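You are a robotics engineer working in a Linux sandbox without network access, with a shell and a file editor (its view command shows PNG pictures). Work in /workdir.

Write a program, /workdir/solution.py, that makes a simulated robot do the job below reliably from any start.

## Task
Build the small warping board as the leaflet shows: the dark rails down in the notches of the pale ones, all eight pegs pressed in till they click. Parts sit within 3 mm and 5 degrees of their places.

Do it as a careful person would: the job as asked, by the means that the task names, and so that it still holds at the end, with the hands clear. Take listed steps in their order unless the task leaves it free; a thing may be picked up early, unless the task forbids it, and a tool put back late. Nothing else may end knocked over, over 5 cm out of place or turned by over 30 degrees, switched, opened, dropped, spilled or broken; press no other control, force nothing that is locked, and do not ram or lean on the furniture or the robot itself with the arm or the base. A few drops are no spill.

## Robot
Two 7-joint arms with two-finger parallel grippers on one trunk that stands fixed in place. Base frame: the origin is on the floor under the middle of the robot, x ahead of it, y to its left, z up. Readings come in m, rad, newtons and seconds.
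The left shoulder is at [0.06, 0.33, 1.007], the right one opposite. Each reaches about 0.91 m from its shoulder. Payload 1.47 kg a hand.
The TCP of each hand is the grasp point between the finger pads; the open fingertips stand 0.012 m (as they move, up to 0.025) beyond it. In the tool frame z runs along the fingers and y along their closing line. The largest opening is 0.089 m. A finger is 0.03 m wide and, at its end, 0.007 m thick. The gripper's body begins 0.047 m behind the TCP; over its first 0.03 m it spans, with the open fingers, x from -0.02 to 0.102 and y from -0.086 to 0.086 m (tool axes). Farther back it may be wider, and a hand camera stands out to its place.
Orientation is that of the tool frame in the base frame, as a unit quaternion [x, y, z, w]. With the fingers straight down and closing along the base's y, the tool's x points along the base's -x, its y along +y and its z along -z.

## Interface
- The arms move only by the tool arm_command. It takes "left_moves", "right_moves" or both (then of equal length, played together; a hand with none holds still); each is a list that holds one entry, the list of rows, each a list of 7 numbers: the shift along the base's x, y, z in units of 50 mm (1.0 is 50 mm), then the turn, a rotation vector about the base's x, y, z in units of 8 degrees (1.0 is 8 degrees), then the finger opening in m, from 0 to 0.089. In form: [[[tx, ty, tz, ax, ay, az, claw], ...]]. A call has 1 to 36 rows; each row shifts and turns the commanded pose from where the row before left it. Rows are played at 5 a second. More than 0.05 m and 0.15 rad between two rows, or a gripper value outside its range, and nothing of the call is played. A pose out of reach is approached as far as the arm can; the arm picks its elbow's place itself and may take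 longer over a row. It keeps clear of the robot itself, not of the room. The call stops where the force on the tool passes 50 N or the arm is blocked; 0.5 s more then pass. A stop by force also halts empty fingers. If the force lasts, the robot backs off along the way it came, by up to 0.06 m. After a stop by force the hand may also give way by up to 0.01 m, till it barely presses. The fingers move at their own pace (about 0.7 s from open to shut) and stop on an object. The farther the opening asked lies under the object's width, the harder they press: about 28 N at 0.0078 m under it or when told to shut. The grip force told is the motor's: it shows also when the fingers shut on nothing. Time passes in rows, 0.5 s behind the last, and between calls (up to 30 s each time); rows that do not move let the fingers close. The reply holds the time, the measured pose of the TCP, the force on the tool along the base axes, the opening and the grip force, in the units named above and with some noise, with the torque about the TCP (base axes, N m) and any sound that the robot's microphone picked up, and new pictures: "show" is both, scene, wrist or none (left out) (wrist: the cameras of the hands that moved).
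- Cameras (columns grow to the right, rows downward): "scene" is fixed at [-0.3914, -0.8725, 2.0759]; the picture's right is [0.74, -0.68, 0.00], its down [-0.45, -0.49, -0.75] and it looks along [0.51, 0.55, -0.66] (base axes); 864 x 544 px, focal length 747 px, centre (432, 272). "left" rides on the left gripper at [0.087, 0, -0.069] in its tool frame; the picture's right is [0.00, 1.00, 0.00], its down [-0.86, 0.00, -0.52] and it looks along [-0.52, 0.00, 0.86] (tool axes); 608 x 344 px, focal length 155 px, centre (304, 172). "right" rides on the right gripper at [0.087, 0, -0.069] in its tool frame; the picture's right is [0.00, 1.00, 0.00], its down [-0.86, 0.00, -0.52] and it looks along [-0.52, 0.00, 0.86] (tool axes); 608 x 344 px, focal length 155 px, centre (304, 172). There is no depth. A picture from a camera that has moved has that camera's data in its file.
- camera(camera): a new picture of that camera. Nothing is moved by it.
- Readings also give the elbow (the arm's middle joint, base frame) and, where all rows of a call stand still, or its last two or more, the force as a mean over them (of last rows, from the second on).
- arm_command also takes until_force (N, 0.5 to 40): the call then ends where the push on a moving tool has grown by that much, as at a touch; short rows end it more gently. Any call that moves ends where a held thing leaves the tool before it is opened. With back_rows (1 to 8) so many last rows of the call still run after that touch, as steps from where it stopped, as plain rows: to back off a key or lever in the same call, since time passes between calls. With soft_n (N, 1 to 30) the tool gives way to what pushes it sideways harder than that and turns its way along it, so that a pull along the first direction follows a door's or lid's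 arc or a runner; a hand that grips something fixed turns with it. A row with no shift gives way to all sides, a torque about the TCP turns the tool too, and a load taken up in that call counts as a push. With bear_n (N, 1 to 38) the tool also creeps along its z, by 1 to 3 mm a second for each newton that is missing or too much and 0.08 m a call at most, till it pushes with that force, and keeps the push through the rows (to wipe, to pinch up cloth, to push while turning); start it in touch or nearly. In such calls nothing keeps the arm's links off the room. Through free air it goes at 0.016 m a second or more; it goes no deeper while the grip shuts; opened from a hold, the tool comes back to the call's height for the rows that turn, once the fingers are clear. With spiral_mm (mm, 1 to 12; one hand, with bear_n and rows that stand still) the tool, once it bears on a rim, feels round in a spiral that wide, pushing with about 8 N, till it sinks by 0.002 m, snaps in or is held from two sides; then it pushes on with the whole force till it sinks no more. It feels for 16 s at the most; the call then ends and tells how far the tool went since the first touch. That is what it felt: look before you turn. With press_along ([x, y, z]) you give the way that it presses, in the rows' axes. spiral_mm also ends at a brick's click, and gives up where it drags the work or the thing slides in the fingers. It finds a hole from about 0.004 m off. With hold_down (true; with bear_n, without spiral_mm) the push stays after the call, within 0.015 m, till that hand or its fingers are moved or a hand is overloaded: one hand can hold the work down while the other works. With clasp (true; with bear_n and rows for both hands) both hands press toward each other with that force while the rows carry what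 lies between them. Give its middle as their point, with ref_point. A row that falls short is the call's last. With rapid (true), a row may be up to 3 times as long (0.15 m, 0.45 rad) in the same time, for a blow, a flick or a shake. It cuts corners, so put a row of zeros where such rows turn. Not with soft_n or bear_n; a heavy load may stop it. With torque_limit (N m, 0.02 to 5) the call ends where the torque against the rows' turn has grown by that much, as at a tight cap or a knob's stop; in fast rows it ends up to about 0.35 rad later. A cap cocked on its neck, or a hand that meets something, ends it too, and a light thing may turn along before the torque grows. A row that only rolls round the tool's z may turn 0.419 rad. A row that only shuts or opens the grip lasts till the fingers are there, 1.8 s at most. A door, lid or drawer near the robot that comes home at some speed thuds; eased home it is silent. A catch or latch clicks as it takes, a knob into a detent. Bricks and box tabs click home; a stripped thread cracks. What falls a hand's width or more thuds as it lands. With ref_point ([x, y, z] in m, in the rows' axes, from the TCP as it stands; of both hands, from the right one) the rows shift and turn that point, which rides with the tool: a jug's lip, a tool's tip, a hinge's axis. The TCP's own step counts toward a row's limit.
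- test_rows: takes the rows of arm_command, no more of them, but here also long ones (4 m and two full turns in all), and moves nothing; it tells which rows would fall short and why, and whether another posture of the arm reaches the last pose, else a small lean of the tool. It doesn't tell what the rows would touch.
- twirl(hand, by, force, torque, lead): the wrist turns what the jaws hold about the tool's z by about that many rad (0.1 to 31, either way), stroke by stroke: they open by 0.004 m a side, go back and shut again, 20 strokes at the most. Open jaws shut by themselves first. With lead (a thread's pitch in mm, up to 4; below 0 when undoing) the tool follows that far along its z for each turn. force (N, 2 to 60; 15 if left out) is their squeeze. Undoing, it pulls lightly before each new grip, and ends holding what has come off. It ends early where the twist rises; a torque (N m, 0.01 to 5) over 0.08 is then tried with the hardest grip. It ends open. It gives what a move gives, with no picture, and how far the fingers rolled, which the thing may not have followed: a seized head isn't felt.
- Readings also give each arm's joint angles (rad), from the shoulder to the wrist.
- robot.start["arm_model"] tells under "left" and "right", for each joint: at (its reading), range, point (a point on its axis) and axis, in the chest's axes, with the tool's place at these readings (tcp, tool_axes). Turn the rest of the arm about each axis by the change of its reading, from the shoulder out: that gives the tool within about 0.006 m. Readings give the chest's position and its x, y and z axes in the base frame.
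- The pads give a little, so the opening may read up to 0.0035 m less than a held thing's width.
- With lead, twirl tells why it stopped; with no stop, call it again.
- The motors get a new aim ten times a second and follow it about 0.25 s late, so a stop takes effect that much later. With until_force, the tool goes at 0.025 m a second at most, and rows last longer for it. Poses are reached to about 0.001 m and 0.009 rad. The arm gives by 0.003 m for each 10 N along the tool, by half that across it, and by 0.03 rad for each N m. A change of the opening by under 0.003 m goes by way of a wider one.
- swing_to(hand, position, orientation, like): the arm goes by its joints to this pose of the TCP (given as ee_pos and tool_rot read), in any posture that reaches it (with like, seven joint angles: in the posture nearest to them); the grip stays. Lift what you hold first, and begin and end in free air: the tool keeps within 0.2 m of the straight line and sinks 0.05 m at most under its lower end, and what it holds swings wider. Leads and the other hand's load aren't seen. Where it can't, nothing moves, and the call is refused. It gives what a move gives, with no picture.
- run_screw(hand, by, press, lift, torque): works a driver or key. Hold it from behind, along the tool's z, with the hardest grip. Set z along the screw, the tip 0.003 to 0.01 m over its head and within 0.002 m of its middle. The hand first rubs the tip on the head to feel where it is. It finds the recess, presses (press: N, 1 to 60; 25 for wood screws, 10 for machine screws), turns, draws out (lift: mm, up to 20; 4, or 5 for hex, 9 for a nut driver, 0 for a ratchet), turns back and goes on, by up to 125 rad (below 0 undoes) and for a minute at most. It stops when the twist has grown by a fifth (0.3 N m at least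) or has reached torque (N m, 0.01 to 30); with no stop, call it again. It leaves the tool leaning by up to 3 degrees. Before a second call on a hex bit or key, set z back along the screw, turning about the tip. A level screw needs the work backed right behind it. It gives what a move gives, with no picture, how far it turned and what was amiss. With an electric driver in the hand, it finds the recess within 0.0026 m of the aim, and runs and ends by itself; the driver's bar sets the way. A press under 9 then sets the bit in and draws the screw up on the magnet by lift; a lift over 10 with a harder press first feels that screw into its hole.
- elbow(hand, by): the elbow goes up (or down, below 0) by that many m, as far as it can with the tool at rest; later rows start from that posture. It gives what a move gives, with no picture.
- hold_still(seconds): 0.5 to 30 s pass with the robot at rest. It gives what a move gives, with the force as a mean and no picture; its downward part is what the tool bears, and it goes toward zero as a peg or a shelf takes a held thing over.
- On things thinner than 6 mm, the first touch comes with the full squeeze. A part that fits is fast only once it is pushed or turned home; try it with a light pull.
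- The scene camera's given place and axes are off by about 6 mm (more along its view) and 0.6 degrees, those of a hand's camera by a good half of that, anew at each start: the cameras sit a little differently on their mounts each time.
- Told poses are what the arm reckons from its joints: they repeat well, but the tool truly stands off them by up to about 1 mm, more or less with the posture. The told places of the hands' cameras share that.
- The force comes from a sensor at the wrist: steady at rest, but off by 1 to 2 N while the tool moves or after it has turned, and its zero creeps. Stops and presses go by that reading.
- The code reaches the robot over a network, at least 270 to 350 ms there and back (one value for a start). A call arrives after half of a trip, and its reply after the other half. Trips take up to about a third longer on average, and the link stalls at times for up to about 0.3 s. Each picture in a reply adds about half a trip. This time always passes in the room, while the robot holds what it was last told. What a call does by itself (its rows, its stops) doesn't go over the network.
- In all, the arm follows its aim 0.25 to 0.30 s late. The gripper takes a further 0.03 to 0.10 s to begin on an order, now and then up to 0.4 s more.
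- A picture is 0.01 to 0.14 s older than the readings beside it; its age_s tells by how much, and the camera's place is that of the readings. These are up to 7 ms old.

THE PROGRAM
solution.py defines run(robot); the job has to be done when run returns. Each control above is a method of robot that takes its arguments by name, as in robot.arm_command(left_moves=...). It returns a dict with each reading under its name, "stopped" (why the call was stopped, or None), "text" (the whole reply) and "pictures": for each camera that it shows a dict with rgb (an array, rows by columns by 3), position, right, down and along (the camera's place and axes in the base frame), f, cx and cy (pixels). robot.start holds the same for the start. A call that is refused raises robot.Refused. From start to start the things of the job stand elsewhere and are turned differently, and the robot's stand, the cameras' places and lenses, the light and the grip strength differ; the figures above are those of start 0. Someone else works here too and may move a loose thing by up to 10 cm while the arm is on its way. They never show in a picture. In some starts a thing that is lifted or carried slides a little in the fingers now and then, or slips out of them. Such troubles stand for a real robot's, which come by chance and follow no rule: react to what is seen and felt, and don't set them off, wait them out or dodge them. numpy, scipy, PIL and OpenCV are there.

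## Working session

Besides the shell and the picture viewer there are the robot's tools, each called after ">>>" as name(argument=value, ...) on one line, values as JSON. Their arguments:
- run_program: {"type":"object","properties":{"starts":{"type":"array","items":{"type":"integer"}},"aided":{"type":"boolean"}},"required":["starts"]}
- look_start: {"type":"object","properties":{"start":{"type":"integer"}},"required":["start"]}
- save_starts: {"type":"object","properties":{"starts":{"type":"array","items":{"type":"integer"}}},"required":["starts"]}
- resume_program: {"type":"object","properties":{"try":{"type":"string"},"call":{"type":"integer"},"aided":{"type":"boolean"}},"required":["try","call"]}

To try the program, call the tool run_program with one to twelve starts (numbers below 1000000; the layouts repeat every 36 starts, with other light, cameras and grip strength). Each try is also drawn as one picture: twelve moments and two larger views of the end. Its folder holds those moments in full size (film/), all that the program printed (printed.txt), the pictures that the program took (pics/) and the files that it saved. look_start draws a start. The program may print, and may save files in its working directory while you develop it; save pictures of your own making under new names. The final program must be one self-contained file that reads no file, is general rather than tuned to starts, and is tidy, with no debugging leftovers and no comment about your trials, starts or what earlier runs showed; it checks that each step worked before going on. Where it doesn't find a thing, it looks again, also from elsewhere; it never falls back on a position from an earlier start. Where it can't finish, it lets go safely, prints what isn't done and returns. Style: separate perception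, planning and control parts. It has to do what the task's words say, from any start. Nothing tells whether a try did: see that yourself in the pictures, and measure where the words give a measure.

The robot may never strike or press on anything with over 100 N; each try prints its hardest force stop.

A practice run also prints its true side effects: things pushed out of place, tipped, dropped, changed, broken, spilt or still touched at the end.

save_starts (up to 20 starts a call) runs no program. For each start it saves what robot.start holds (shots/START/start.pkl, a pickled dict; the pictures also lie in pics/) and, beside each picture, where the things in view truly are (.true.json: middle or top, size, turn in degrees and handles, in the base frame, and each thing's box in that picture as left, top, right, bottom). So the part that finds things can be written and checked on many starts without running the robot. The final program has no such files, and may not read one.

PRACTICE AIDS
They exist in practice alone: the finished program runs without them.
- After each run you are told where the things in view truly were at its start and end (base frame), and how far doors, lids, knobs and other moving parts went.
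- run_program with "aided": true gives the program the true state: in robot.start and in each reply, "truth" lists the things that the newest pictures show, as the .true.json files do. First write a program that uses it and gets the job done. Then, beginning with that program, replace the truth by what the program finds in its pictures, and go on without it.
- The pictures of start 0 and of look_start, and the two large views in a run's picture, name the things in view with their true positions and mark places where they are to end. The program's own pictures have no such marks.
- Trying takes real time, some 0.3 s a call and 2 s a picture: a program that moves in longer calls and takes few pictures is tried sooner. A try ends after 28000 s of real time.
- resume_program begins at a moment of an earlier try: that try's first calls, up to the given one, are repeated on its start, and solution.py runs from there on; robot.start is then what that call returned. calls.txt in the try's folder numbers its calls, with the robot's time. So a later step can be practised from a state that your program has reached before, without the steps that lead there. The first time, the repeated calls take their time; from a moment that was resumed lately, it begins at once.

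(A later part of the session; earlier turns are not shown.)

View /workdir/runs/028_start303/film.png

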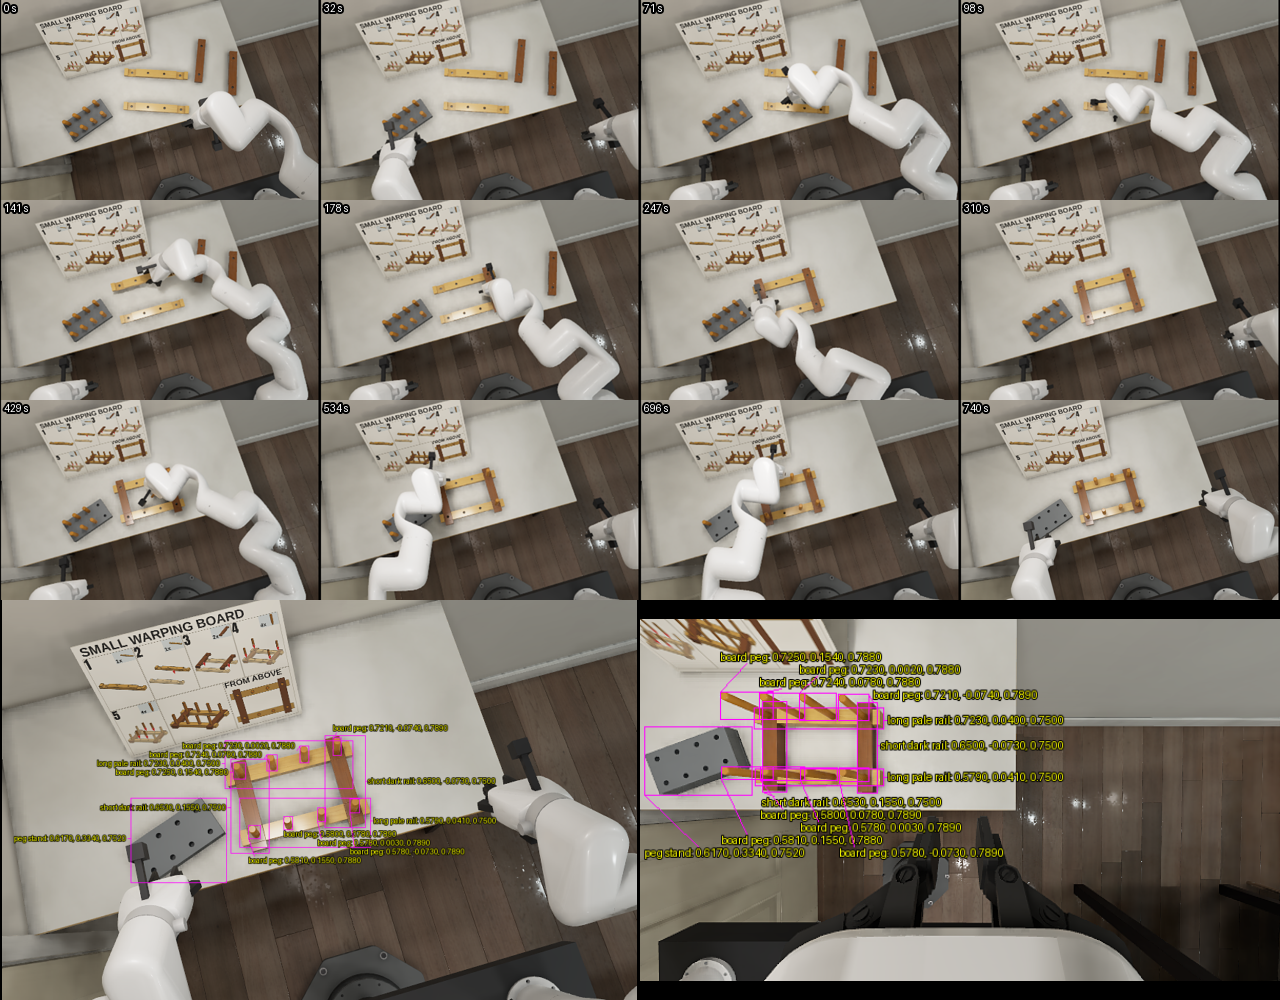

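```bash
cd /workdir/dev && cat > meas.py <<'EOF'
import sys, numpy as np
from scipy.optimize import linear_sum_assignment
# line: start | 4 x (x y yaw) rails | 8 x (x y z) pegs, in mm
for line in sys.stdin:
    if not line.strip(): continue
    s, r, p = line.split('|')
    r = np.array(r.split(), float).reshape(4, 3); p = np.array(p.split(), float).reshape(8, 3)
    pts = np.vstack([r[:, :2], p[:, :2]])
    model = np.array([(0, 72), (0, -72), (114, 0), (-114, 0)] + [(x, y) for x in (-114, -38, 38, 114) for y in (72, -72)], float)
    c = pts.mean(0); a = np.radians(r[0, 2])
    for _ in range(3):
        R = np.array([[np.cos(a), -np.sin(a)], [np.sin(a), np.cos(a)]])
        m = model @ R.T
        i, j = linear_sum_assignment(np.linalg.norm((pts - c)[:, None] - m, axis=-1))
        q, m = pts - c, m[j]
        a += np.arctan2((m[:, 0] * q[:, 1] - m[:, 1] * q[:, 0]).sum(), (m * q).sum())
    err = np.linalg.norm(q - m, axis=1)
    ang = np.abs((r[:, 2] - np.degrees(a) + 45) % 90 - 45)
    print(s, 'worst offset %.1f mm, worst rail angle %.1f deg, peg z %d..%d' % (err.max(), ang.max(), p[:, 2].min(), p[:, 2].max()))
EOF
python3 meas.py <<'EOF'
288|603 102 -90 747 103 -90 675 -11 -180 675 217 0|746 142 789 747 65 789 747 217 788 747 -11 788 604 140 789 603 64 788 603 216 789 603 -12 788
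291|617 -58 102 757 -27 -78 711 -154 -167 662 69 12|749 10 789 765 -64 789 732 84 788 781 -138 788 609 -21 789 625 -95 789 592 54 788 641 -169 788
294|576 -99 89 720 -101 89 647 -214 -1 649 14 -1|719 -138 789 722 13 790 719 -214 789 574 -213 788 720 -63 788 576 -61 789 575 -137 788 577 15 789
297|576 41 -90 720 40 90 648 -73 0 649 155 180|721 78 789 720 2 788 721 154 789 719 -74 789 577 78 789 576 3 789 577 155 788 576 -73 788
300|591 37 -90 735 39 -90 663 -76 1 663 152 1|591 -1 788 591 151 788 591 -77 789 735 -75 788 736 77 789 591 75 789 735 1 789 735 153 788
303|579 41 -91 723 40 -91 650 -73 0 653 155 0|724 78 788 723 2 788 725 154 788 721 -74 789 580 78 789 578 3 789 581 155 788 578 -73 789
306|575 8 -86 719 16 94 654 -102 3 640 126 3|717 54 790 577 -30 788 568 121 789 726 -98 788 572 45 789 722 -22 789 711 130 789 582 -106 788
309|574 87 -91 718 84 -91 644 -28 -1 648 200 -1|575 125 788 574 49 789 576 201 789 572 -27 789 720 122 789 718 46 789 720 198 789 716 -30 789
312|594 -27 -88 738 -22 92 670 -139 2 661 89 -178|737 16 789 739 -60 789 733 91 789 743 -136 788 592 10 789 595 -65 789 589 87 789 599 -141 789
315|577 -85 -90 721 -84 -90 649 -198 0 649 30 0|721 -46 788 721 -122 789 578 29 789 721 -198 789 577 -47 788 578 -123 789 722 30 789 577 -199 788
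318|601 -46 -83 745 -29 -83 687 -151 7 660 76 7|741 9 789 749 -67 788 732 84 790 759 -142 789 597 -9 789 607 -84 789 588 67 789 615 -160 789
321|612 124 -90 756 124 -90 685 238 0 683 10 -180|756 162 788 756 86 789 757 238 789 755 10 789 612 162 788 611 85 789 613 237 789 611 9 789
EOF
```

```text
288 worst offset 1.4 mm, worst rail angle 0.2 deg, peg z 788..789
291 worst offset 0.8 mm, worst rail angle 0.6 deg, peg z 788..789
294 worst offset 0.9 mm, worst rail angle 0.3 deg, peg z 788..790
297 worst offset 1.0 mm, worst rail angle 0.3 deg, peg z 788..789
300 worst offset 1.3 mm, worst rail angle 0.7 deg, peg z 788..789
303 worst offset 1.4 mm, worst rail angle 0.7 deg, peg z 788..789
306 worst offset 0.9 mm, worst rail angle 0.5 deg, peg z 788..790
309 worst offset 1.1 mm, worst rail angle 0.1 deg, peg z 788..789
312 worst offset 1.0 mm, worst rail angle 0.2 deg, peg z 788..789
315 worst offset 1.0 mm, worst rail angle 0.1 deg, peg z 788..789
318 worst offset 1.0 mm, worst rail angle 0.2 deg, peg z 788..790
321 worst offset 1.3 mm, worst rail angle 0.2 deg, peg z 788..789
```

>>> run_program(starts=[3601,3604,3607,3610,3613,3616,3619,3622,3625,3628,3631,3634])

```text
start 3601: the program ran to its end; ended at 653 s after 276 calls; force stops 0; side effects: none; picture: runs/029_start3601/film.png
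truly, at the start (base frame, m): long pale rail middle [0.585, -0.137, 0.75], turned 104.0 degrees; long pale rail middle [0.734, -0.068, 0.75], turned -86.0 degrees; short dark rail middle [0.694, -0.375, 0.75], turned 15.0 degrees; short dark rail middle [0.721, -0.462, 0.75], turned 177.0 degrees; board peg middle [0.584, 0.273, 0.793], turned -161.0 degrees; board peg middle [0.6, 0.226, 0.793], turned -161.0 degrees; board peg middle [0.617, 0.179, 0.793], turned -161.0 degrees; board peg middle [0.633, 0.132, 0.793], turned -161.0 degrees; board peg middle [0.64, 0.293, 0.793], turned -161.0 degrees; board peg middle [0.657, 0.246, 0.793], turned -161.0 degrees; board peg middle [0.673, 0.199, 0.793], turned -161.0 degrees; board peg middle [0.69, 0.152, 0.793], turned -161.0 degrees; door lever middle [0.339, 0.622, 1.021], turned to -0.0 degrees (shut 0.0, open 40.0); door middle [0.05, 0.622, 0.999], turned to 0.0 degrees (shut 0.0, open 100.0)
truly, at the end (base frame, m): long pale rail middle [0.591, -0.077, 0.75], turned 94.0 degrees; long pale rail middle [0.735, -0.069, 0.75], turned -86.0 degrees; short dark rail middle [0.67, -0.187, 0.75], turned 3.0 degrees; short dark rail middle [0.655, 0.04, 0.75], turned -177.0 degrees; board peg middle [0.732, -0.032, 0.789], turned 165.0 degrees; board peg middle [0.737, -0.107, 0.789], turned 131.0 degrees; board peg middle [0.727, 0.044, 0.789], turned -146.0 degrees; board peg middle [0.742, -0.183, 0.788], turned 148.0 degrees; board peg middle [0.589, -0.04, 0.789], turned 179.0 degrees; board peg middle [0.594, -0.116, 0.789], turned -143.0 degrees; board peg middle [0.584, 0.036, 0.789], turned -155.0 degrees; board peg middle [0.598, -0.191, 0.788], turned -153.0 degrees; peg stand middle [0.636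, 0.212, 0.752], turned -71.0 degrees; door lever middle [0.339, 0.622, 1.021], turned to -0.0 degrees (shut 0.0, open 40.0)
truly, parts that move: door lever turns from 0 (shut) to 40 (open) degrees: -0 at the start, -0 to -0 on the way, -0 at the end; door turns from 0 (shut) to 100 (open) degrees: 0 at the start, 0 to 0 on the way, 0 at the end
Done: the rails are joined, and all eight pegs have clicked.

start 3604: the program ran to its end; ended at 756 s after 330 calls; force stops 0; side effects: none; picture: runs/029_start3604/film.png
truly, at the start (base frame, m): long pale rail middle [0.59, -0.056, 0.75], turned -87.0 degrees; long pale rail middle [0.78, -0.061, 0.75], turned 85.0 degrees; short dark rail middle [0.654, -0.229, 0.75], turned -89.0 degrees; short dark rail middle [0.921, -0.296, 0.75], turned 61.0 degrees; board peg middle [0.603, 0.332, 0.793], turned 177.0 degrees; board peg middle [0.6, 0.282, 0.793], turned 177.0 degrees; board peg middle [0.598, 0.232, 0.793], turned 177.0 degrees; board peg middle [0.595, 0.182, 0.793], turned 177.0 degrees; board peg middle [0.663, 0.329, 0.793], turned 177.0 degrees; board peg middle [0.66, 0.279, 0.793], turned 177.0 degrees; board peg middle [0.658, 0.229, 0.793], turned 177.0 degrees; board peg middle [0.655, 0.179, 0.793], turned 177.0 degrees; door lever middle [0.389, 0.672, 1.021], turned to -0.0 degrees (shut 0.0, open 40.0); door middle [0.1, 0.672, 0.999], turned to 0.0 degrees (shut 0.0, open 100.0)
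truly, at the end (base frame, m): long pale rail middle [0.6, -0.115, 0.75], turned -91.0 degrees; long pale rail middle [0.744, -0.118, 0.75], turned 89.0 degrees; short dark rail middle [0.671, -0.23, 0.75], turned -1.0 degrees; short dark rail middle [0.673, -0.002, 0.75], turned -1.0 degrees; board peg middle [0.745, -0.08, 0.789], turned 120.0 degrees; board peg middle [0.601, -0.001, 0.789], turned -151.0 degrees; board peg middle [0.744, -0.156, 0.788], turned 143.0 degrees; board peg middle [0.743, -0.232, 0.789], turned 141.0 degrees; board peg middle [0.601, -0.076, 0.79], turned 139.0 degrees; board peg middle [0.6, -0.153, 0.788], turned 91.0 degrees; board peg middle [0.745, -0.003, 0.789], turned -127.0 degrees; board peg middle [0.599, -0.229, 0.789], turned 97.0 degrees; peg stand middle [0.629, 0.255, 0.752], turned -93.0 degrees; door lever middle [0.389, 0.672, 1.021], turned to -0.0 degrees (shut 0.0, open 40.0)
truly, parts that move: door lever turns from 0 (shut) to 40 (open) degrees: -0 at the start, -0 to -0 on the way, -0 at the end; door turns from 0 (shut) to 100 (open) degrees: 0 at the start, 0 to 0 on the way, 0 at the end
Taking stock: a pale rail is not where it was.
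Done: the rails are joined, and all eight pegs have clicked.

start 3607: the program ran to its end; ended at 796 s after 331 calls; force stops 0; side effects: none; picture: runs/029_start3607/film.png
truly, at the start (base frame, m): long pale rail middle [0.591, 0.103, 0.75], turned 68.0 degrees; long pale rail middle [0.766, 0.231, 0.75], turned 96.0 degrees; short dark rail middle [0.646, -0.124, 0.75], turned 9.0 degrees; short dark rail middle [0.726, -0.279, 0.75], turned 4.0 degrees; board peg middle [0.637, 0.481, 0.793], turned 146.0 degrees; board peg middle [0.61, 0.44, 0.793], turned 146.0 degrees; board peg middle [0.582, 0.398, 0.793], turned 146.0 degrees; board peg middle [0.555, 0.356, 0.793], turned 146.0 degrees; board peg middle [0.687, 0.448, 0.793], turned 146.0 degrees; board peg middle [0.66, 0.406, 0.793], turned 146.0 degrees; board peg middle [0.632, 0.365, 0.793], turned 146.0 degrees; board peg middle [0.605, 0.323, 0.793], turned 146.0 degrees; door lever middle [0.339, 0.822, 1.021], turned to -0.0 degrees (shut 0.0, open 40.0); door middle [0.05, 0.822, 0.999], turned to 0.0 degrees (shut 0.0, open 100.0)
truly, at the end (base frame, m): long pale rail middle [0.59, 0.1, 0.75], turned 90.0 degrees; long pale rail middle [0.733, 0.101, 0.75], turned 90.0 degrees; short dark rail middle [0.662, -0.013, 0.75], turned 1.0 degrees; short dark rail middle [0.661, 0.215, 0.75], turned 0.0 degrees; board peg middle [0.59, 0.138, 0.789], turned 111.0 degrees; board peg middle [0.59, 0.062, 0.789], turned 108.0 degrees; board peg middle [0.733, 0.215, 0.788], turned 130.0 degrees; board peg middle [0.734, -0.013, 0.789], turned 92.0 degrees; board peg middle [0.734, 0.139, 0.789], turned 119.0 degrees; board peg middle [0.734, 0.063, 0.789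], turned 118.0 degrees; board peg middle [0.59, -0.014, 0.788], turned 112.0 degrees; board peg middle [0.589, 0.214, 0.788], turned -68.0 degrees; peg stand middle [0.621, 0.402, 0.752], turned -124.0 degrees
truly, parts that move: door lever turns from 0 (shut) to 40 (open) degrees: -0 at the start, -0 to -0 on the way, -0 at the end; door turns from 0 (shut) to 100 (open) degrees: 0 at the start, 0 to 0 on the way, 0 at the end
Taking stock: a part slipped out of the right hand.
Taking stock: a part slipped out of the left hand.
Taking stock: a part slipped out of the right hand.
Done: the rails are joined, and all eight pegs have clicked.

start 3610: the program ran to its end; ended at 685 s after 297 calls; force stops 0; side effects: none; picture: runs/029_start3610/film.png
truly, at the start (base frame, m): long pale rail middle [0.6, 0.048, 0.75], turned -94.0 degrees; long pale rail middle [0.526, 0.076, 0.75], turned -93.0 degrees; short dark rail middle [0.794, -0.057, 0.75], turned 116.0 degrees; short dark rail middle [0.74, -0.279, 0.75], turned -17.0 degrees; board peg middle [0.702, 0.378, 0.793], turned 175.0 degrees; board peg middle [0.698, 0.328, 0.793], turned 175.0 degrees; board peg middle [0.694, 0.278, 0.793], turned 175.0 degrees; board peg middle [0.689, 0.228, 0.793], turned 175.0 degrees; board peg middle [0.762, 0.372, 0.793], turned 175.0 degrees; board peg middle [0.758, 0.323, 0.793], turned 175.0 degrees; board peg middle [0.753, 0.273, 0.793], turned 175.0 degrees; board peg middle [0.749, 0.223, 0.793], turned 175.0 degrees; peg stand middle [0.726, 0.3, 0.752], turned -95.0 degrees
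truly, at the end (base frame, m): long pale rail middle [0.685, -0.002, 0.75], turned -91.0 degrees; long pale rail middle [0.542, 0.0, 0.75], turned -91.0 degrees; short dark rail middle [0.615, 0.113, 0.75], turned 179.0 degrees; short dark rail middle [0.612, -0.115, 0.75], turned -1.0 degrees; board peg middle [0.543, 0.038, 0.789], turned 139.0 degrees; board peg middle [0.541, -0.038, 0.788], turned 102.0 degrees; board peg middle [0.544, 0.114, 0.789], turned 121.0 degrees; board peg middle [0.54, -0.114, 0.789], turned 94.0 degrees; board peg middle [0.686, 0.037, 0.789], turned 146.0 degrees; board peg middle [0.685, -0.04, 0.789], turned 110.0 degrees; board peg middle [0.687, 0.112, 0.788], turned 126.0 degrees; board peg middle [0.684, -0.116, 0.788], turned 99.0 degrees; peg stand middle [0.726, 0.3, 0.752], turned -95.0 degrees
truly, parts that move: door lever turns from 0 (shut) to 40 (open) degrees: -0 at the start, -0 to -0 on the way, -0 at the end
Done: the rails are joined, and all eight pegs have clicked.

start 3613: the program ran to its end; ended at 693 s after 295 calls; force stops 0; side effects: none; picture: runs/029_start3613/film.png
truly, at the start (base frame, m): long pale rail middle [0.681, -0.106, 0.75], turned -8.0 degrees; long pale rail middle [0.76, 0.152, 0.75], turned -89.0 degrees; short dark rail middle [0.622, -0.233, 0.75], turned -4.0 degrees; short dark rail middle [0.66, -0.304, 0.75], turned -3.0 degrees; board peg middle [0.577, 0.385, 0.793], turned -173.0 degrees; board peg middle [0.582, 0.335, 0.793], turned -173.0 degrees; board peg middle [0.588, 0.285, 0.793], turned -173.0 degrees; board peg middle [0.594, 0.236, 0.793], turned -173.0 degrees; board peg middle [0.636, 0.392, 0.793], turned -173.0 degrees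; board peg middle [0.642, 0.342, 0.793], turned -173.0 degrees; board peg middle [0.648, 0.292, 0.793], turned -173.0 degrees; board peg middle [0.654, 0.243, 0.793], turned -173.0 degrees; peg stand middle [0.615, 0.314, 0.752], turned -83.0 degrees
truly, at the end (base frame, m): long pale rail middle [0.577, -0.041, 0.75], turned 91.0 degrees; long pale rail middle [0.721, -0.04, 0.75], turned -89.0 degrees; short dark rail middle [0.651, -0.154, 0.75], turned 1.0 degrees; short dark rail middle [0.647, 0.074, 0.75], turned 1.0 degrees; board peg middle [0.721, -0.002, 0.788], turned 154.0 degrees; board peg middle [0.722, -0.078, 0.789], turned 118.0 degrees; board peg middle [0.719, 0.074, 0.789], turned -142.0 degrees; board peg middle [0.724, -0.154, 0.79], turned 157.0 degrees; board peg middle [0.577, -0.003, 0.789], turned 148.0 degrees; board peg middle [0.578, -0.079, 0.789], turned 99.0 degrees; board peg middle [0.575, 0.073, 0.789], turned -149.0 degrees; board peg middle [0.579, -0.155, 0.789], turned -145.0 degrees; peg stand middle [0.615, 0.314, 0.752], turned -83.0 degrees
Taking stock: a dark rail is not where it was.
Done: the rails are joined, and all eight pegs have clicked.

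start 3616: the program ran to its end; ended at 609 s after 271 calls; force stops 0; side effects: none; picture: runs/029_start3616/film.png
truly, at the start (base frame, m): long pale rail middle [0.58, 0.043, 0.75], turned -87.0 degrees; long pale rail middle [0.728, 0.035, 0.75], turned 110.0 degrees; short dark rail middle [0.766, -0.223, 0.75], turned -10.0 degrees; short dark rail middle [0.616, -0.319, 0.75], turned 166.0 degrees; board peg middle [0.634, 0.438, 0.793], turned 164.0 degrees; board peg middle [0.62, 0.39, 0.793], turned 164.0 degrees; board peg middle [0.606, 0.342, 0.793], turned 164.0 degrees; board peg middle [0.592, 0.294, 0.793], turned 164.0 degrees; board peg middle [0.692, 0.421, 0.793], turned 164.0 degrees; board peg middle [0.677, 0.373, 0.793], turned 164.0 degrees; board peg middle [0.663, 0.325, 0.793], turned 164.0 degrees; board peg middle [0.649, 0.277, 0.793], turned 164.0 degrees; door lever middle [0.339, 0.772, 1.021], turned to -0.0 degrees (shut 0.0, open 40.0); door middle [0.05, 0.772, 0.999], turned to 0.0 degrees (shut 0.0, open 100.0)
truly, at the end (base frame, m): long pale rail middle [0.575, 0.041, 0.75], turned -87.0 degrees; long pale rail middle [0.719, 0.05, 0.75], turned 93.0 degrees; short dark rail middle [0.653, -0.069, 0.75], turned 3.0 degrees; short dark rail middle [0.641, 0.159, 0.75], turned -177.0 degrees; board peg middle [0.716, 0.088, 0.789], turned 130.0 degrees; board peg middle [0.721, 0.012, 0.789], turned 108.0 degrees; board peg middle [0.713, 0.164, 0.789], turned 124.0 degrees; board peg middle [0.724, -0.064, 0.788], turned 114.0 degrees; board peg middle [0.574, 0.079, 0.789], turned 128.0 degrees; board peg middle [0.577, 0.003, 0.788], turned 105.0 degrees; board peg middle [0.569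, 0.155, 0.788], turned 123.0 degrees; board peg middle [0.581, -0.073, 0.789], turned 95.0 degrees; peg stand middle [0.641, 0.358, 0.752], turned -107.0 degrees
truly, parts that move: door lever turns from 0 (shut) to 40 (open) degrees: -0 at the start, -0 to -0 on the way, -0 at the end; door turns from 0 (shut) to 100 (open) degrees: 0 at the start, 0 to 0 on the way, 0 at the end
Done: the rails are joined, and all eight pegs have clicked.

start 3619: the program ran to its end; ended at 679 s after 281 calls; force stops 0; side effects: none; picture: runs/029_start3619/film.png
truly, at the start (base frame, m): long pale rail middle [0.562, -0.007, 0.75], turned -92.0 degrees; long pale rail middle [0.751, 0.028, 0.75], turned -74.0 degrees; short dark rail middle [0.636, -0.155, 0.75], turned -92.0 degrees; short dark rail middle [0.633, -0.304, 0.75], turned 1.0 degrees; board peg middle [0.723, 0.443, 0.793], turned 153.0 degrees; board peg middle [0.7, 0.399, 0.793], turned 153.0 degrees; board peg middle [0.678, 0.355, 0.793], turned 153.0 degrees; board peg middle [0.655, 0.31, 0.793], turned 153.0 degrees; board peg middle [0.777, 0.416, 0.793], turned 153.0 degrees; board peg middle [0.754, 0.371, 0.793], turned 153.0 degrees; board peg middle [0.731, 0.327, 0.793], turned 153.0 degrees; board peg middle [0.708, 0.283, 0.793], turned 153.0 degrees; door lever middle [0.339, 0.772, 1.021], turned to -0.0 degrees (shut 0.0, open 40.0); door middle [0.05, 0.772, 0.999], turned to 0.0 degrees (shut 0.0, open 100.0)
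truly, at the end (base frame, m): long pale rail middle [0.562, -0.007, 0.75], turned -91.0 degrees; long pale rail middle [0.706, -0.009, 0.75], turned -91.0 degrees; short dark rail middle [0.631, -0.122, 0.75], turned 179.0 degrees; short dark rail middle [0.636, 0.106, 0.75], turned -1.0 degrees; board peg middle [0.708, 0.028, 0.789], turned 119.0 degrees; board peg middle [0.706, -0.048, 0.789], turned 104.0 degrees; board peg middle [0.709, 0.104, 0.789], turned 120.0 degrees; board peg middle [0.704, -0.123, 0.789], turned 107.0 degrees; board peg middle [0.563, 0.031, 0.789], turned 115.0 degrees; board peg middle [0.56, -0.045, 0.789], turned 101.0 degrees; board peg middle [0.565, 0.107, 0.788], turned 118.0 degrees; board peg middle [0.56, -0.121, 0.789], turned 90.0 degrees; peg stand middle [0.716, 0.363, 0.752], turned -117.0 degrees
truly, parts that move: door lever turns from 0 (shut) to 40 (open) degrees: -0 at the start, -0 to -0 on the way, -0 at the end; door turns from 0 (shut) to 100 (open) degrees: 0 at the start, 0 to 0 on the way, 0 at the end
Taking stock: a dark rail is not where it was.
Done: the rails are joined, and all eight pegs have clicked.

start 3622: the program ran to its end; ended at 646 s after 273 calls; force stops 0; side effects: none; picture: runs/029_start3622/film.png
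truly, at the start (base frame, m): long pale rail middle [0.656, -0.02, 0.75], turned -103.0 degrees; long pale rail middle [0.773, -0.008, 0.75], turned -92.0 degrees; short dark rail middle [0.691, -0.23, 0.75], turned 6.0 degrees; short dark rail middle [0.736, -0.329, 0.75], turned 11.0 degrees; board peg middle [0.673, 0.404, 0.793], turned 170.0 degrees; board peg middle [0.665, 0.355, 0.793], turned 170.0 degrees; board peg middle [0.656, 0.306, 0.793], turned 170.0 degrees; board peg middle [0.648, 0.256, 0.793], turned 170.0 degrees; board peg middle [0.732, 0.394, 0.793], turned 170.0 degrees; board peg middle [0.724, 0.345, 0.793], turned 170.0 degrees; board peg middle [0.715, 0.295, 0.793], turned 170.0 degrees; board peg middle [0.707, 0.246, 0.793], turned 170.0 degrees; peg stand middle [0.69, 0.325, 0.752], turned -100.0 degrees; leaflet middle [0.949, 0.282, 0.873], turned -93.0 degrees
truly, at the end (base frame, m): long pale rail middle [0.591, 0.037, 0.75], turned -90.0 degrees; long pale rail middle [0.735, 0.035, 0.75], turned -90.0 degrees; short dark rail middle [0.662, -0.078, 0.75], turned -1.0 degrees; short dark rail middle [0.663, 0.15, 0.75], turned -1.0 degrees; board peg middle [0.591, 0.075, 0.788], turned 138.0 degrees; board peg middle [0.591, -0.001, 0.789], turned 114.0 degrees; board peg middle [0.591, 0.151, 0.789], turned 128.0 degrees; board peg middle [0.59, -0.077, 0.789], turned 105.0 degrees; board peg middle [0.736, 0.073, 0.789], turned 145.0 degrees; board peg middle [0.735, -0.003, 0.789], turned 106.0 degrees; board peg middle [0.736, 0.149, 0.789], turned 123.0 degrees; board peg middle [0.734, -0.079, 0.788], turned 115.0 degrees; peg stand middle [0.69, 0.325, 0.752], turned -100.0 degrees
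Done: the rails are joined, and all eight pegs have clicked.

start 3625: the program ran to its end; ended at 976 s after 397 calls; force stops 0; side effects: none; picture: runs/029_start3625/film.png
truly, at the start (base frame, m): long pale rail middle [0.571, 0.063, 0.75], turned -85.0 degrees; long pale rail middle [0.754, 0.12, 0.75], turned -85.0 degrees; short dark rail middle [0.56, -0.232, 0.75], turned 95.0 degrees; short dark rail middle [0.82, -0.263, 0.75], turned 4.0 degrees; board peg middle [0.584, 0.466, 0.793], turned -174.0 degrees; board peg middle [0.589, 0.416, 0.793], turned -174.0 degrees; board peg middle [0.594, 0.366, 0.793], turned -174.0 degrees; board peg middle [0.599, 0.316, 0.793], turned -174.0 degrees; board peg middle [0.643, 0.471, 0.793], turned -174.0 degrees; board peg middle [0.648, 0.422, 0.793], turned -174.0 degrees; board peg middle [0.653, 0.372, 0.793], turned -174.0 degrees; board peg middle [0.658, 0.322, 0.793], turned -174.0 degrees; door lever middle [0.339, 0.822, 1.021], turned to -0.0 degrees (shut 0.0, open 40.0); door middle [0.05, 0.822, 0.999], turned to 0.0 degrees (shut 0.0, open 100.0)
truly, at the end (base frame, m): long pale rail middle [0.564, 0.061, 0.75], turned -84.0 degrees; long pale rail middle [0.707, 0.076, 0.75], turned -84.0 degrees; short dark rail middle [0.647, -0.045, 0.75], turned 6.0 degrees; short dark rail middle [0.624, 0.182, 0.75], turned 6.0 degrees; board peg middle [0.711, 0.038, 0.789], turned 147.0 degrees; board peg middle [0.569, 0.023, 0.789], turned 110.0 degrees; board peg middle [0.719, -0.037, 0.79], turned 116.0 degrees; board peg middle [0.552, 0.174, 0.789], turned -123.0 degrees; board peg middle [0.56, 0.099, 0.788], turned 147.0 degrees; board peg middle [0.704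, 0.114, 0.789], turned 122.0 degrees; board peg middle [0.696, 0.189, 0.789], turned 121.0 degrees; board peg middle [0.576, -0.053, 0.789], turned 102.0 degrees; peg stand middle [0.621, 0.394, 0.752], turned -84.0 degrees
truly, parts that move: door lever turns from 0 (shut) to 40 (open) degrees: -0 at the start, -0 to -0 on the way, -0 at the end; door turns from 0 (shut) to 100 (open) degrees: 0 at the start, 0 to 0 on the way, 0 at the end
Taking stock: a pale rail is not where it was.
Taking stock: a part slipped out of the left hand.
Taking stock: a part slipped out of the left hand.
Done: the rails are joined, and all eight pegs have clicked.

start 3628: the program ran to its end; ended at 614 s after 262 calls; force stops 0; side effects: none; picture: runs/029_start3628/film.png
truly, at the start (base frame, m): long pale rail middle [0.642, 0.023, 0.75], turned 89.0 degrees; long pale rail middle [0.718, 0.27, 0.75], turned 86.0 degrees; short dark rail middle [0.779, -0.206, 0.75], turned 11.0 degrees; short dark rail middle [0.715, -0.341, 0.75], turned -27.0 degrees; board peg middle [0.561, 0.379, 0.793], turned -176.0 degrees; board peg middle [0.565, 0.329, 0.793], turned -176.0 degrees; board peg middle [0.569, 0.28, 0.793], turned -176.0 degrees; board peg middle [0.573, 0.23, 0.793], turned -176.0 degrees; board peg middle [0.621, 0.384, 0.793], turned -176.0 degrees; board peg middle [0.625, 0.334, 0.793], turned -176.0 degrees; board peg middle [0.629, 0.284, 0.793], turned -176.0 degrees; board peg middle [0.632, 0.234, 0.793], turned -176.0 degrees; door lever middle [0.339, 0.722, 1.021], turned to -0.0 degrees (shut 0.0, open 40.0); door middle [0.05, 0.722, 0.999], turned to 0.0 degrees (shut 0.0, open 100.0)
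truly, at the end (base frame, m): long pale rail middle [0.578, 0.02, 0.75], turned 90.0 degrees; long pale rail middle [0.722, 0.02, 0.75], turned 90.0 degrees; short dark rail middle [0.65, -0.094, 0.75], turned 0.0 degrees; short dark rail middle [0.651, 0.134, 0.75], turned 0.0 degrees; board peg middle [0.723, 0.058, 0.789], turned 156.0 degrees; board peg middle [0.722, -0.018, 0.789], turned 109.0 degrees; board peg middle [0.723, 0.134, 0.789], turned -139.0 degrees; board peg middle [0.722, -0.094, 0.788], turned 114.0 degrees; board peg middle [0.579, 0.058, 0.789], turned 151.0 degrees; board peg middle [0.578, -0.018, 0.789], turned 102.0 degrees; board peg middle [0.579, 0.134, 0.789], turned -144.0 degrees; board peg middle [0.578, -0.094, 0.789], turned -145.0 degrees; peg stand middle [0.597, 0.307, 0.752], turned -86.0 degrees
truly, parts that move: door lever turns from 0 (shut) to 40 (open) degrees: -0 at the start, -0 to -0 on the way, -0 at the end; door turns from 0 (shut) to 100 (open) degrees: 0 at the start, 0 to 0 on the way, 0 at the end
Done: the rails are joined, and all eight pegs have clicked.

start 3631: the program ran to its end; ended at 653 s after 281 calls; force stops 0; side effects: none; picture: runs/029_start3631/film.png
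truly, at the start (base frame, m): long pale rail middle [0.628, -0.051, 0.75], turned -74.0 degrees; long pale rail middle [0.756, -0.053, 0.75], turned -86.0 degrees; short dark rail middle [0.795, -0.275, 0.75], turned -173.0 degrees; short dark rail middle [0.721, -0.358, 0.75], turned 176.0 degrees; board peg middle [0.703, 0.407, 0.793], turned 170.0 degrees; board peg middle [0.694, 0.358, 0.793], turned 170.0 degrees; board peg middle [0.685, 0.308, 0.793], turned 170.0 degrees; board peg middle [0.676, 0.259, 0.793], turned 170.0 degrees; board peg middle [0.762, 0.396, 0.793], turned 170.0 degrees; board peg middle [0.753, 0.347, 0.793], turned 170.0 degrees; board peg middle [0.744, 0.298, 0.793], turned 170.0 degrees; board peg middle [0.735, 0.249, 0.793], turned 170.0 degrees; door lever middle [0.339, 0.722, 1.021], turned to -0.0 degrees (shut 0.0, open 40.0); door middle [0.05, 0.722, 0.999], turned to 0.0 degrees (shut 0.0, open 100.0)
truly, at the end (base frame, m): long pale rail middle [0.575, 0.036, 0.75], turned -89.0 degrees; long pale rail middle [0.719, 0.039, 0.75], turned -89.0 degrees; short dark rail middle [0.645, 0.152, 0.75], turned -179.0 degrees; short dark rail middle [0.65, -0.076, 0.75], turned -179.0 degrees; board peg middle [0.574, 0.074, 0.789], turned 139.0 degrees; board peg middle [0.576, -0.002, 0.788], turned 111.0 degrees; board peg middle [0.573, 0.15, 0.789], turned 125.0 degrees; board peg middle [0.578, -0.078, 0.789], turned 104.0 degrees; board peg middle [0.719, 0.077, 0.788], turned 144.0 degrees; board peg middle [0.721, 0.001, 0.789], turned 119.0 degrees; board peg middle [0.717, 0.153, 0.789], turned 122.0 degrees; board peg middle [0.722, -0.075, 0.789], turned -131.0 degrees; peg stand middle [0.719, 0.328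, 0.752], turned -100.0 degrees; door lever middle [0.339, 0.722, 1.021], turned to -0.0 degrees (shut 0.0, open 40.0)
truly, parts that move: door lever turns from 0 (shut) to 40 (open) degrees: -0 at the start, -0 to -0 on the way, -0 at the end; door turns from 0 (shut) to 100 (open) degrees: 0 at the start, 0 to 0 on the way, 0 at the end
Taking stock: a pale rail is not where it was.
Taking stock: a part slipped out of the left hand.
Done: the rails are joined, and all eight pegs have clicked.

start 3634: the program ran to its end; ended at 698 s after 294 calls; force stops 0; side effects: none; picture: runs/029_start3634/film.png
truly, at the start (base frame, m): long pale rail middle [0.633, -0.113, 0.75], turned -70.0 degrees; long pale rail middle [0.77, -0.045, 0.75], turned -83.0 degrees; short dark rail middle [0.683, -0.331, 0.75], turned 170.0 degrees; short dark rail middle [0.687, -0.428, 0.75], turned -3.0 degrees; board peg middle [0.602, 0.333, 0.793], turned -164.0 degrees; board peg middle [0.616, 0.285, 0.793], turned -164.0 degrees; board peg middle [0.63, 0.236, 0.793], turned -164.0 degrees; board peg middle [0.644, 0.188, 0.793], turned -164.0 degrees; board peg middle [0.66, 0.349, 0.793], turned -164.0 degrees; board peg middle [0.674, 0.301, 0.793], turned -164.0 degrees; board peg middle [0.687, 0.253, 0.793], turned -164.0 degrees; board peg middle [0.701, 0.205, 0.793], turned -164.0 degrees; door lever middle [0.389, 0.672, 1.021], turned to -0.0 degrees (shut 0.0, open 40.0); door middle [0.1, 0.672, 0.999], turned to 0.0 degrees (shut 0.0, open 100.0)
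truly, at the end (base frame, m): long pale rail middle [0.603, -0.101, 0.75], turned -89.0 degrees; long pale rail middle [0.747, -0.1, 0.75], turned -89.0 degrees; short dark rail middle [0.677, -0.214, 0.75], turned -180.0 degrees; short dark rail middle [0.673, 0.013, 0.75], turned 1.0 degrees; board peg middle [0.747, -0.062, 0.788], turned -169.0 degrees; board peg middle [0.601, 0.013, 0.789], turned -153.0 degrees; board peg middle [0.748, -0.138, 0.789], turned 155.0 degrees; board peg middle [0.75, -0.214, 0.789], turned 154.0 degrees; board peg middle [0.602, -0.064, 0.789], turned 158.0 degrees; board peg middle [0.604, -0.14, 0.789], turned -165.0 degrees; board peg middle [0.745, 0.014, 0.788], turned -120.0 degrees; board peg middle [0.605, -0.215, 0.788], turned -137.0 degrees; peg stand middle [0.653, 0.269, 0.752], turned -73.0 degrees
truly, parts that move: door lever turns from 0 (shut) to 40 (open) degrees: -0 at the start, -0 to -0 on the way, -0 at the end; door turns from 0 (shut) to 100 (open) degrees: 0 at the start, 0 to 0 on the way, 0 at the end
Taking stock: a pale rail is not where it was.
Done: the rails are joined, and all eight pegs have clicked.
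```

```bash
cd /workdir/dev && python3 meas.py <<'EOF'
3601|591 -77 94 735 -69 -86 670 -187 3 655 40 -177|732 -32 789 737 -107 789 727 44 789 742 -183 788 589 -40 789 594 -116 789 584 36 789 598 -191 788
3604|600 -115 -91 744 -118 89 671 -230 -1 673 -2 -1|745 -80 789 601 -1 789 744 -156 788 743 -232 789 601 -76 790 600 -153 788 745 -3 789 599 -229 789
3607|590 100 90 733 101 90 662 -13 1 661 215 0|590 138 789 590 62 789 733 215 788 734 -13 789 734 139 789 734 63 789 590 -14 788 589 214 788
3610|685 -2 -91 542 0 -91 615 113 179 612 -115 -1|543 38 789 541 -38 788 544 114 789 540 -114 789 686 37 789 685 -40 789 687 112 788 684 -116 788
3613|577 -41 91 721 -40 -89 651 -154 1 647 74 1|721 -2 788 722 -78 789 719 74 789 724 -154 790 577 -3 789 578 -79 789 575 73 789 579 -155 789
3616|575 41 -87 719 50 93 653 -69 3 641 159 -177|716 88 789 721 12 789 713 164 789 724 -64 788 574 79 789 577 3 788 569 155 788 581 -73 789
3619|562 -7 -91 706 -9 -91 631 -122 179 636 106 -1|708 28 789 706 -48 789 709 104 789 704 -123 789 563 31 789 560 -45 789 565 107 788 560 -121 789
3622|591 37 -90 735 35 -90 662 -78 -1 663 150 -1|591 75 788 591 -1 789 591 151 789 590 -77 789 736 73 789 735 -3 789 736 149 789 734 -79 788
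3625|564 61 -84 707 76 -84 647 -45 6 624 182 6|711 38 789 569 23 789 719 -37 790 552 174 789 560 99 788 704 114 789 696 189 789 576 -53 789
3628|578 20 90 722 20 90 650 -94 0 651 134 0|723 58 789 722 -18 789 723 134 789 722 -94 788 579 58 789 578 -18 789 579 134 789 578 -94 789
3631|575 36 -89 719 39 -89 645 152 -179 650 -76 -179|574 74 789 576 -2 788 573 150 789 578 -78 789 719 77 788 721 1 789 717 153 789 722 -75 789
3634|603 -101 -89 747 -100 -89 677 -214 -180 673 13 1|747 -62 788 601 13 789 748 -138 789 750 -214 789 602 -64 789 604 -140 789 745 14 788 605 -215 788
EOF
```

```text
3601 worst offset 1.0 mm, worst rail angle 0.5 deg, peg z 788..789
3604 worst offset 1.3 mm, worst rail angle 0.2 deg, peg z 788..790
3607 worst offset 0.7 mm, worst rail angle 0.7 deg, peg z 788..789
3610 worst offset 1.0 mm, worst rail angle 0.2 deg, peg z 788..789
3613 worst offset 1.3 mm, worst rail angle 0.2 deg, peg z 788..790
3616 worst offset 1.2 mm, worst rail angle 0.2 deg, peg z 788..789
3619 worst offset 1.4 mm, worst rail angle 0.2 deg, peg z 788..789
3622 worst offset 1.0 mm, worst rail angle 0.5 deg, peg z 788..789
3625 worst offset 0.9 mm, worst rail angle 0.0 deg, peg z 788..790
3628 worst offset 0.5 mm, worst rail angle 0.2 deg, peg z 788..789
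3631 worst offset 0.8 mm, worst rail angle 0.2 deg, peg z 788..789
3634 worst offset 1.2 mm, worst rail angle 0.9 deg, peg z 788..789
```

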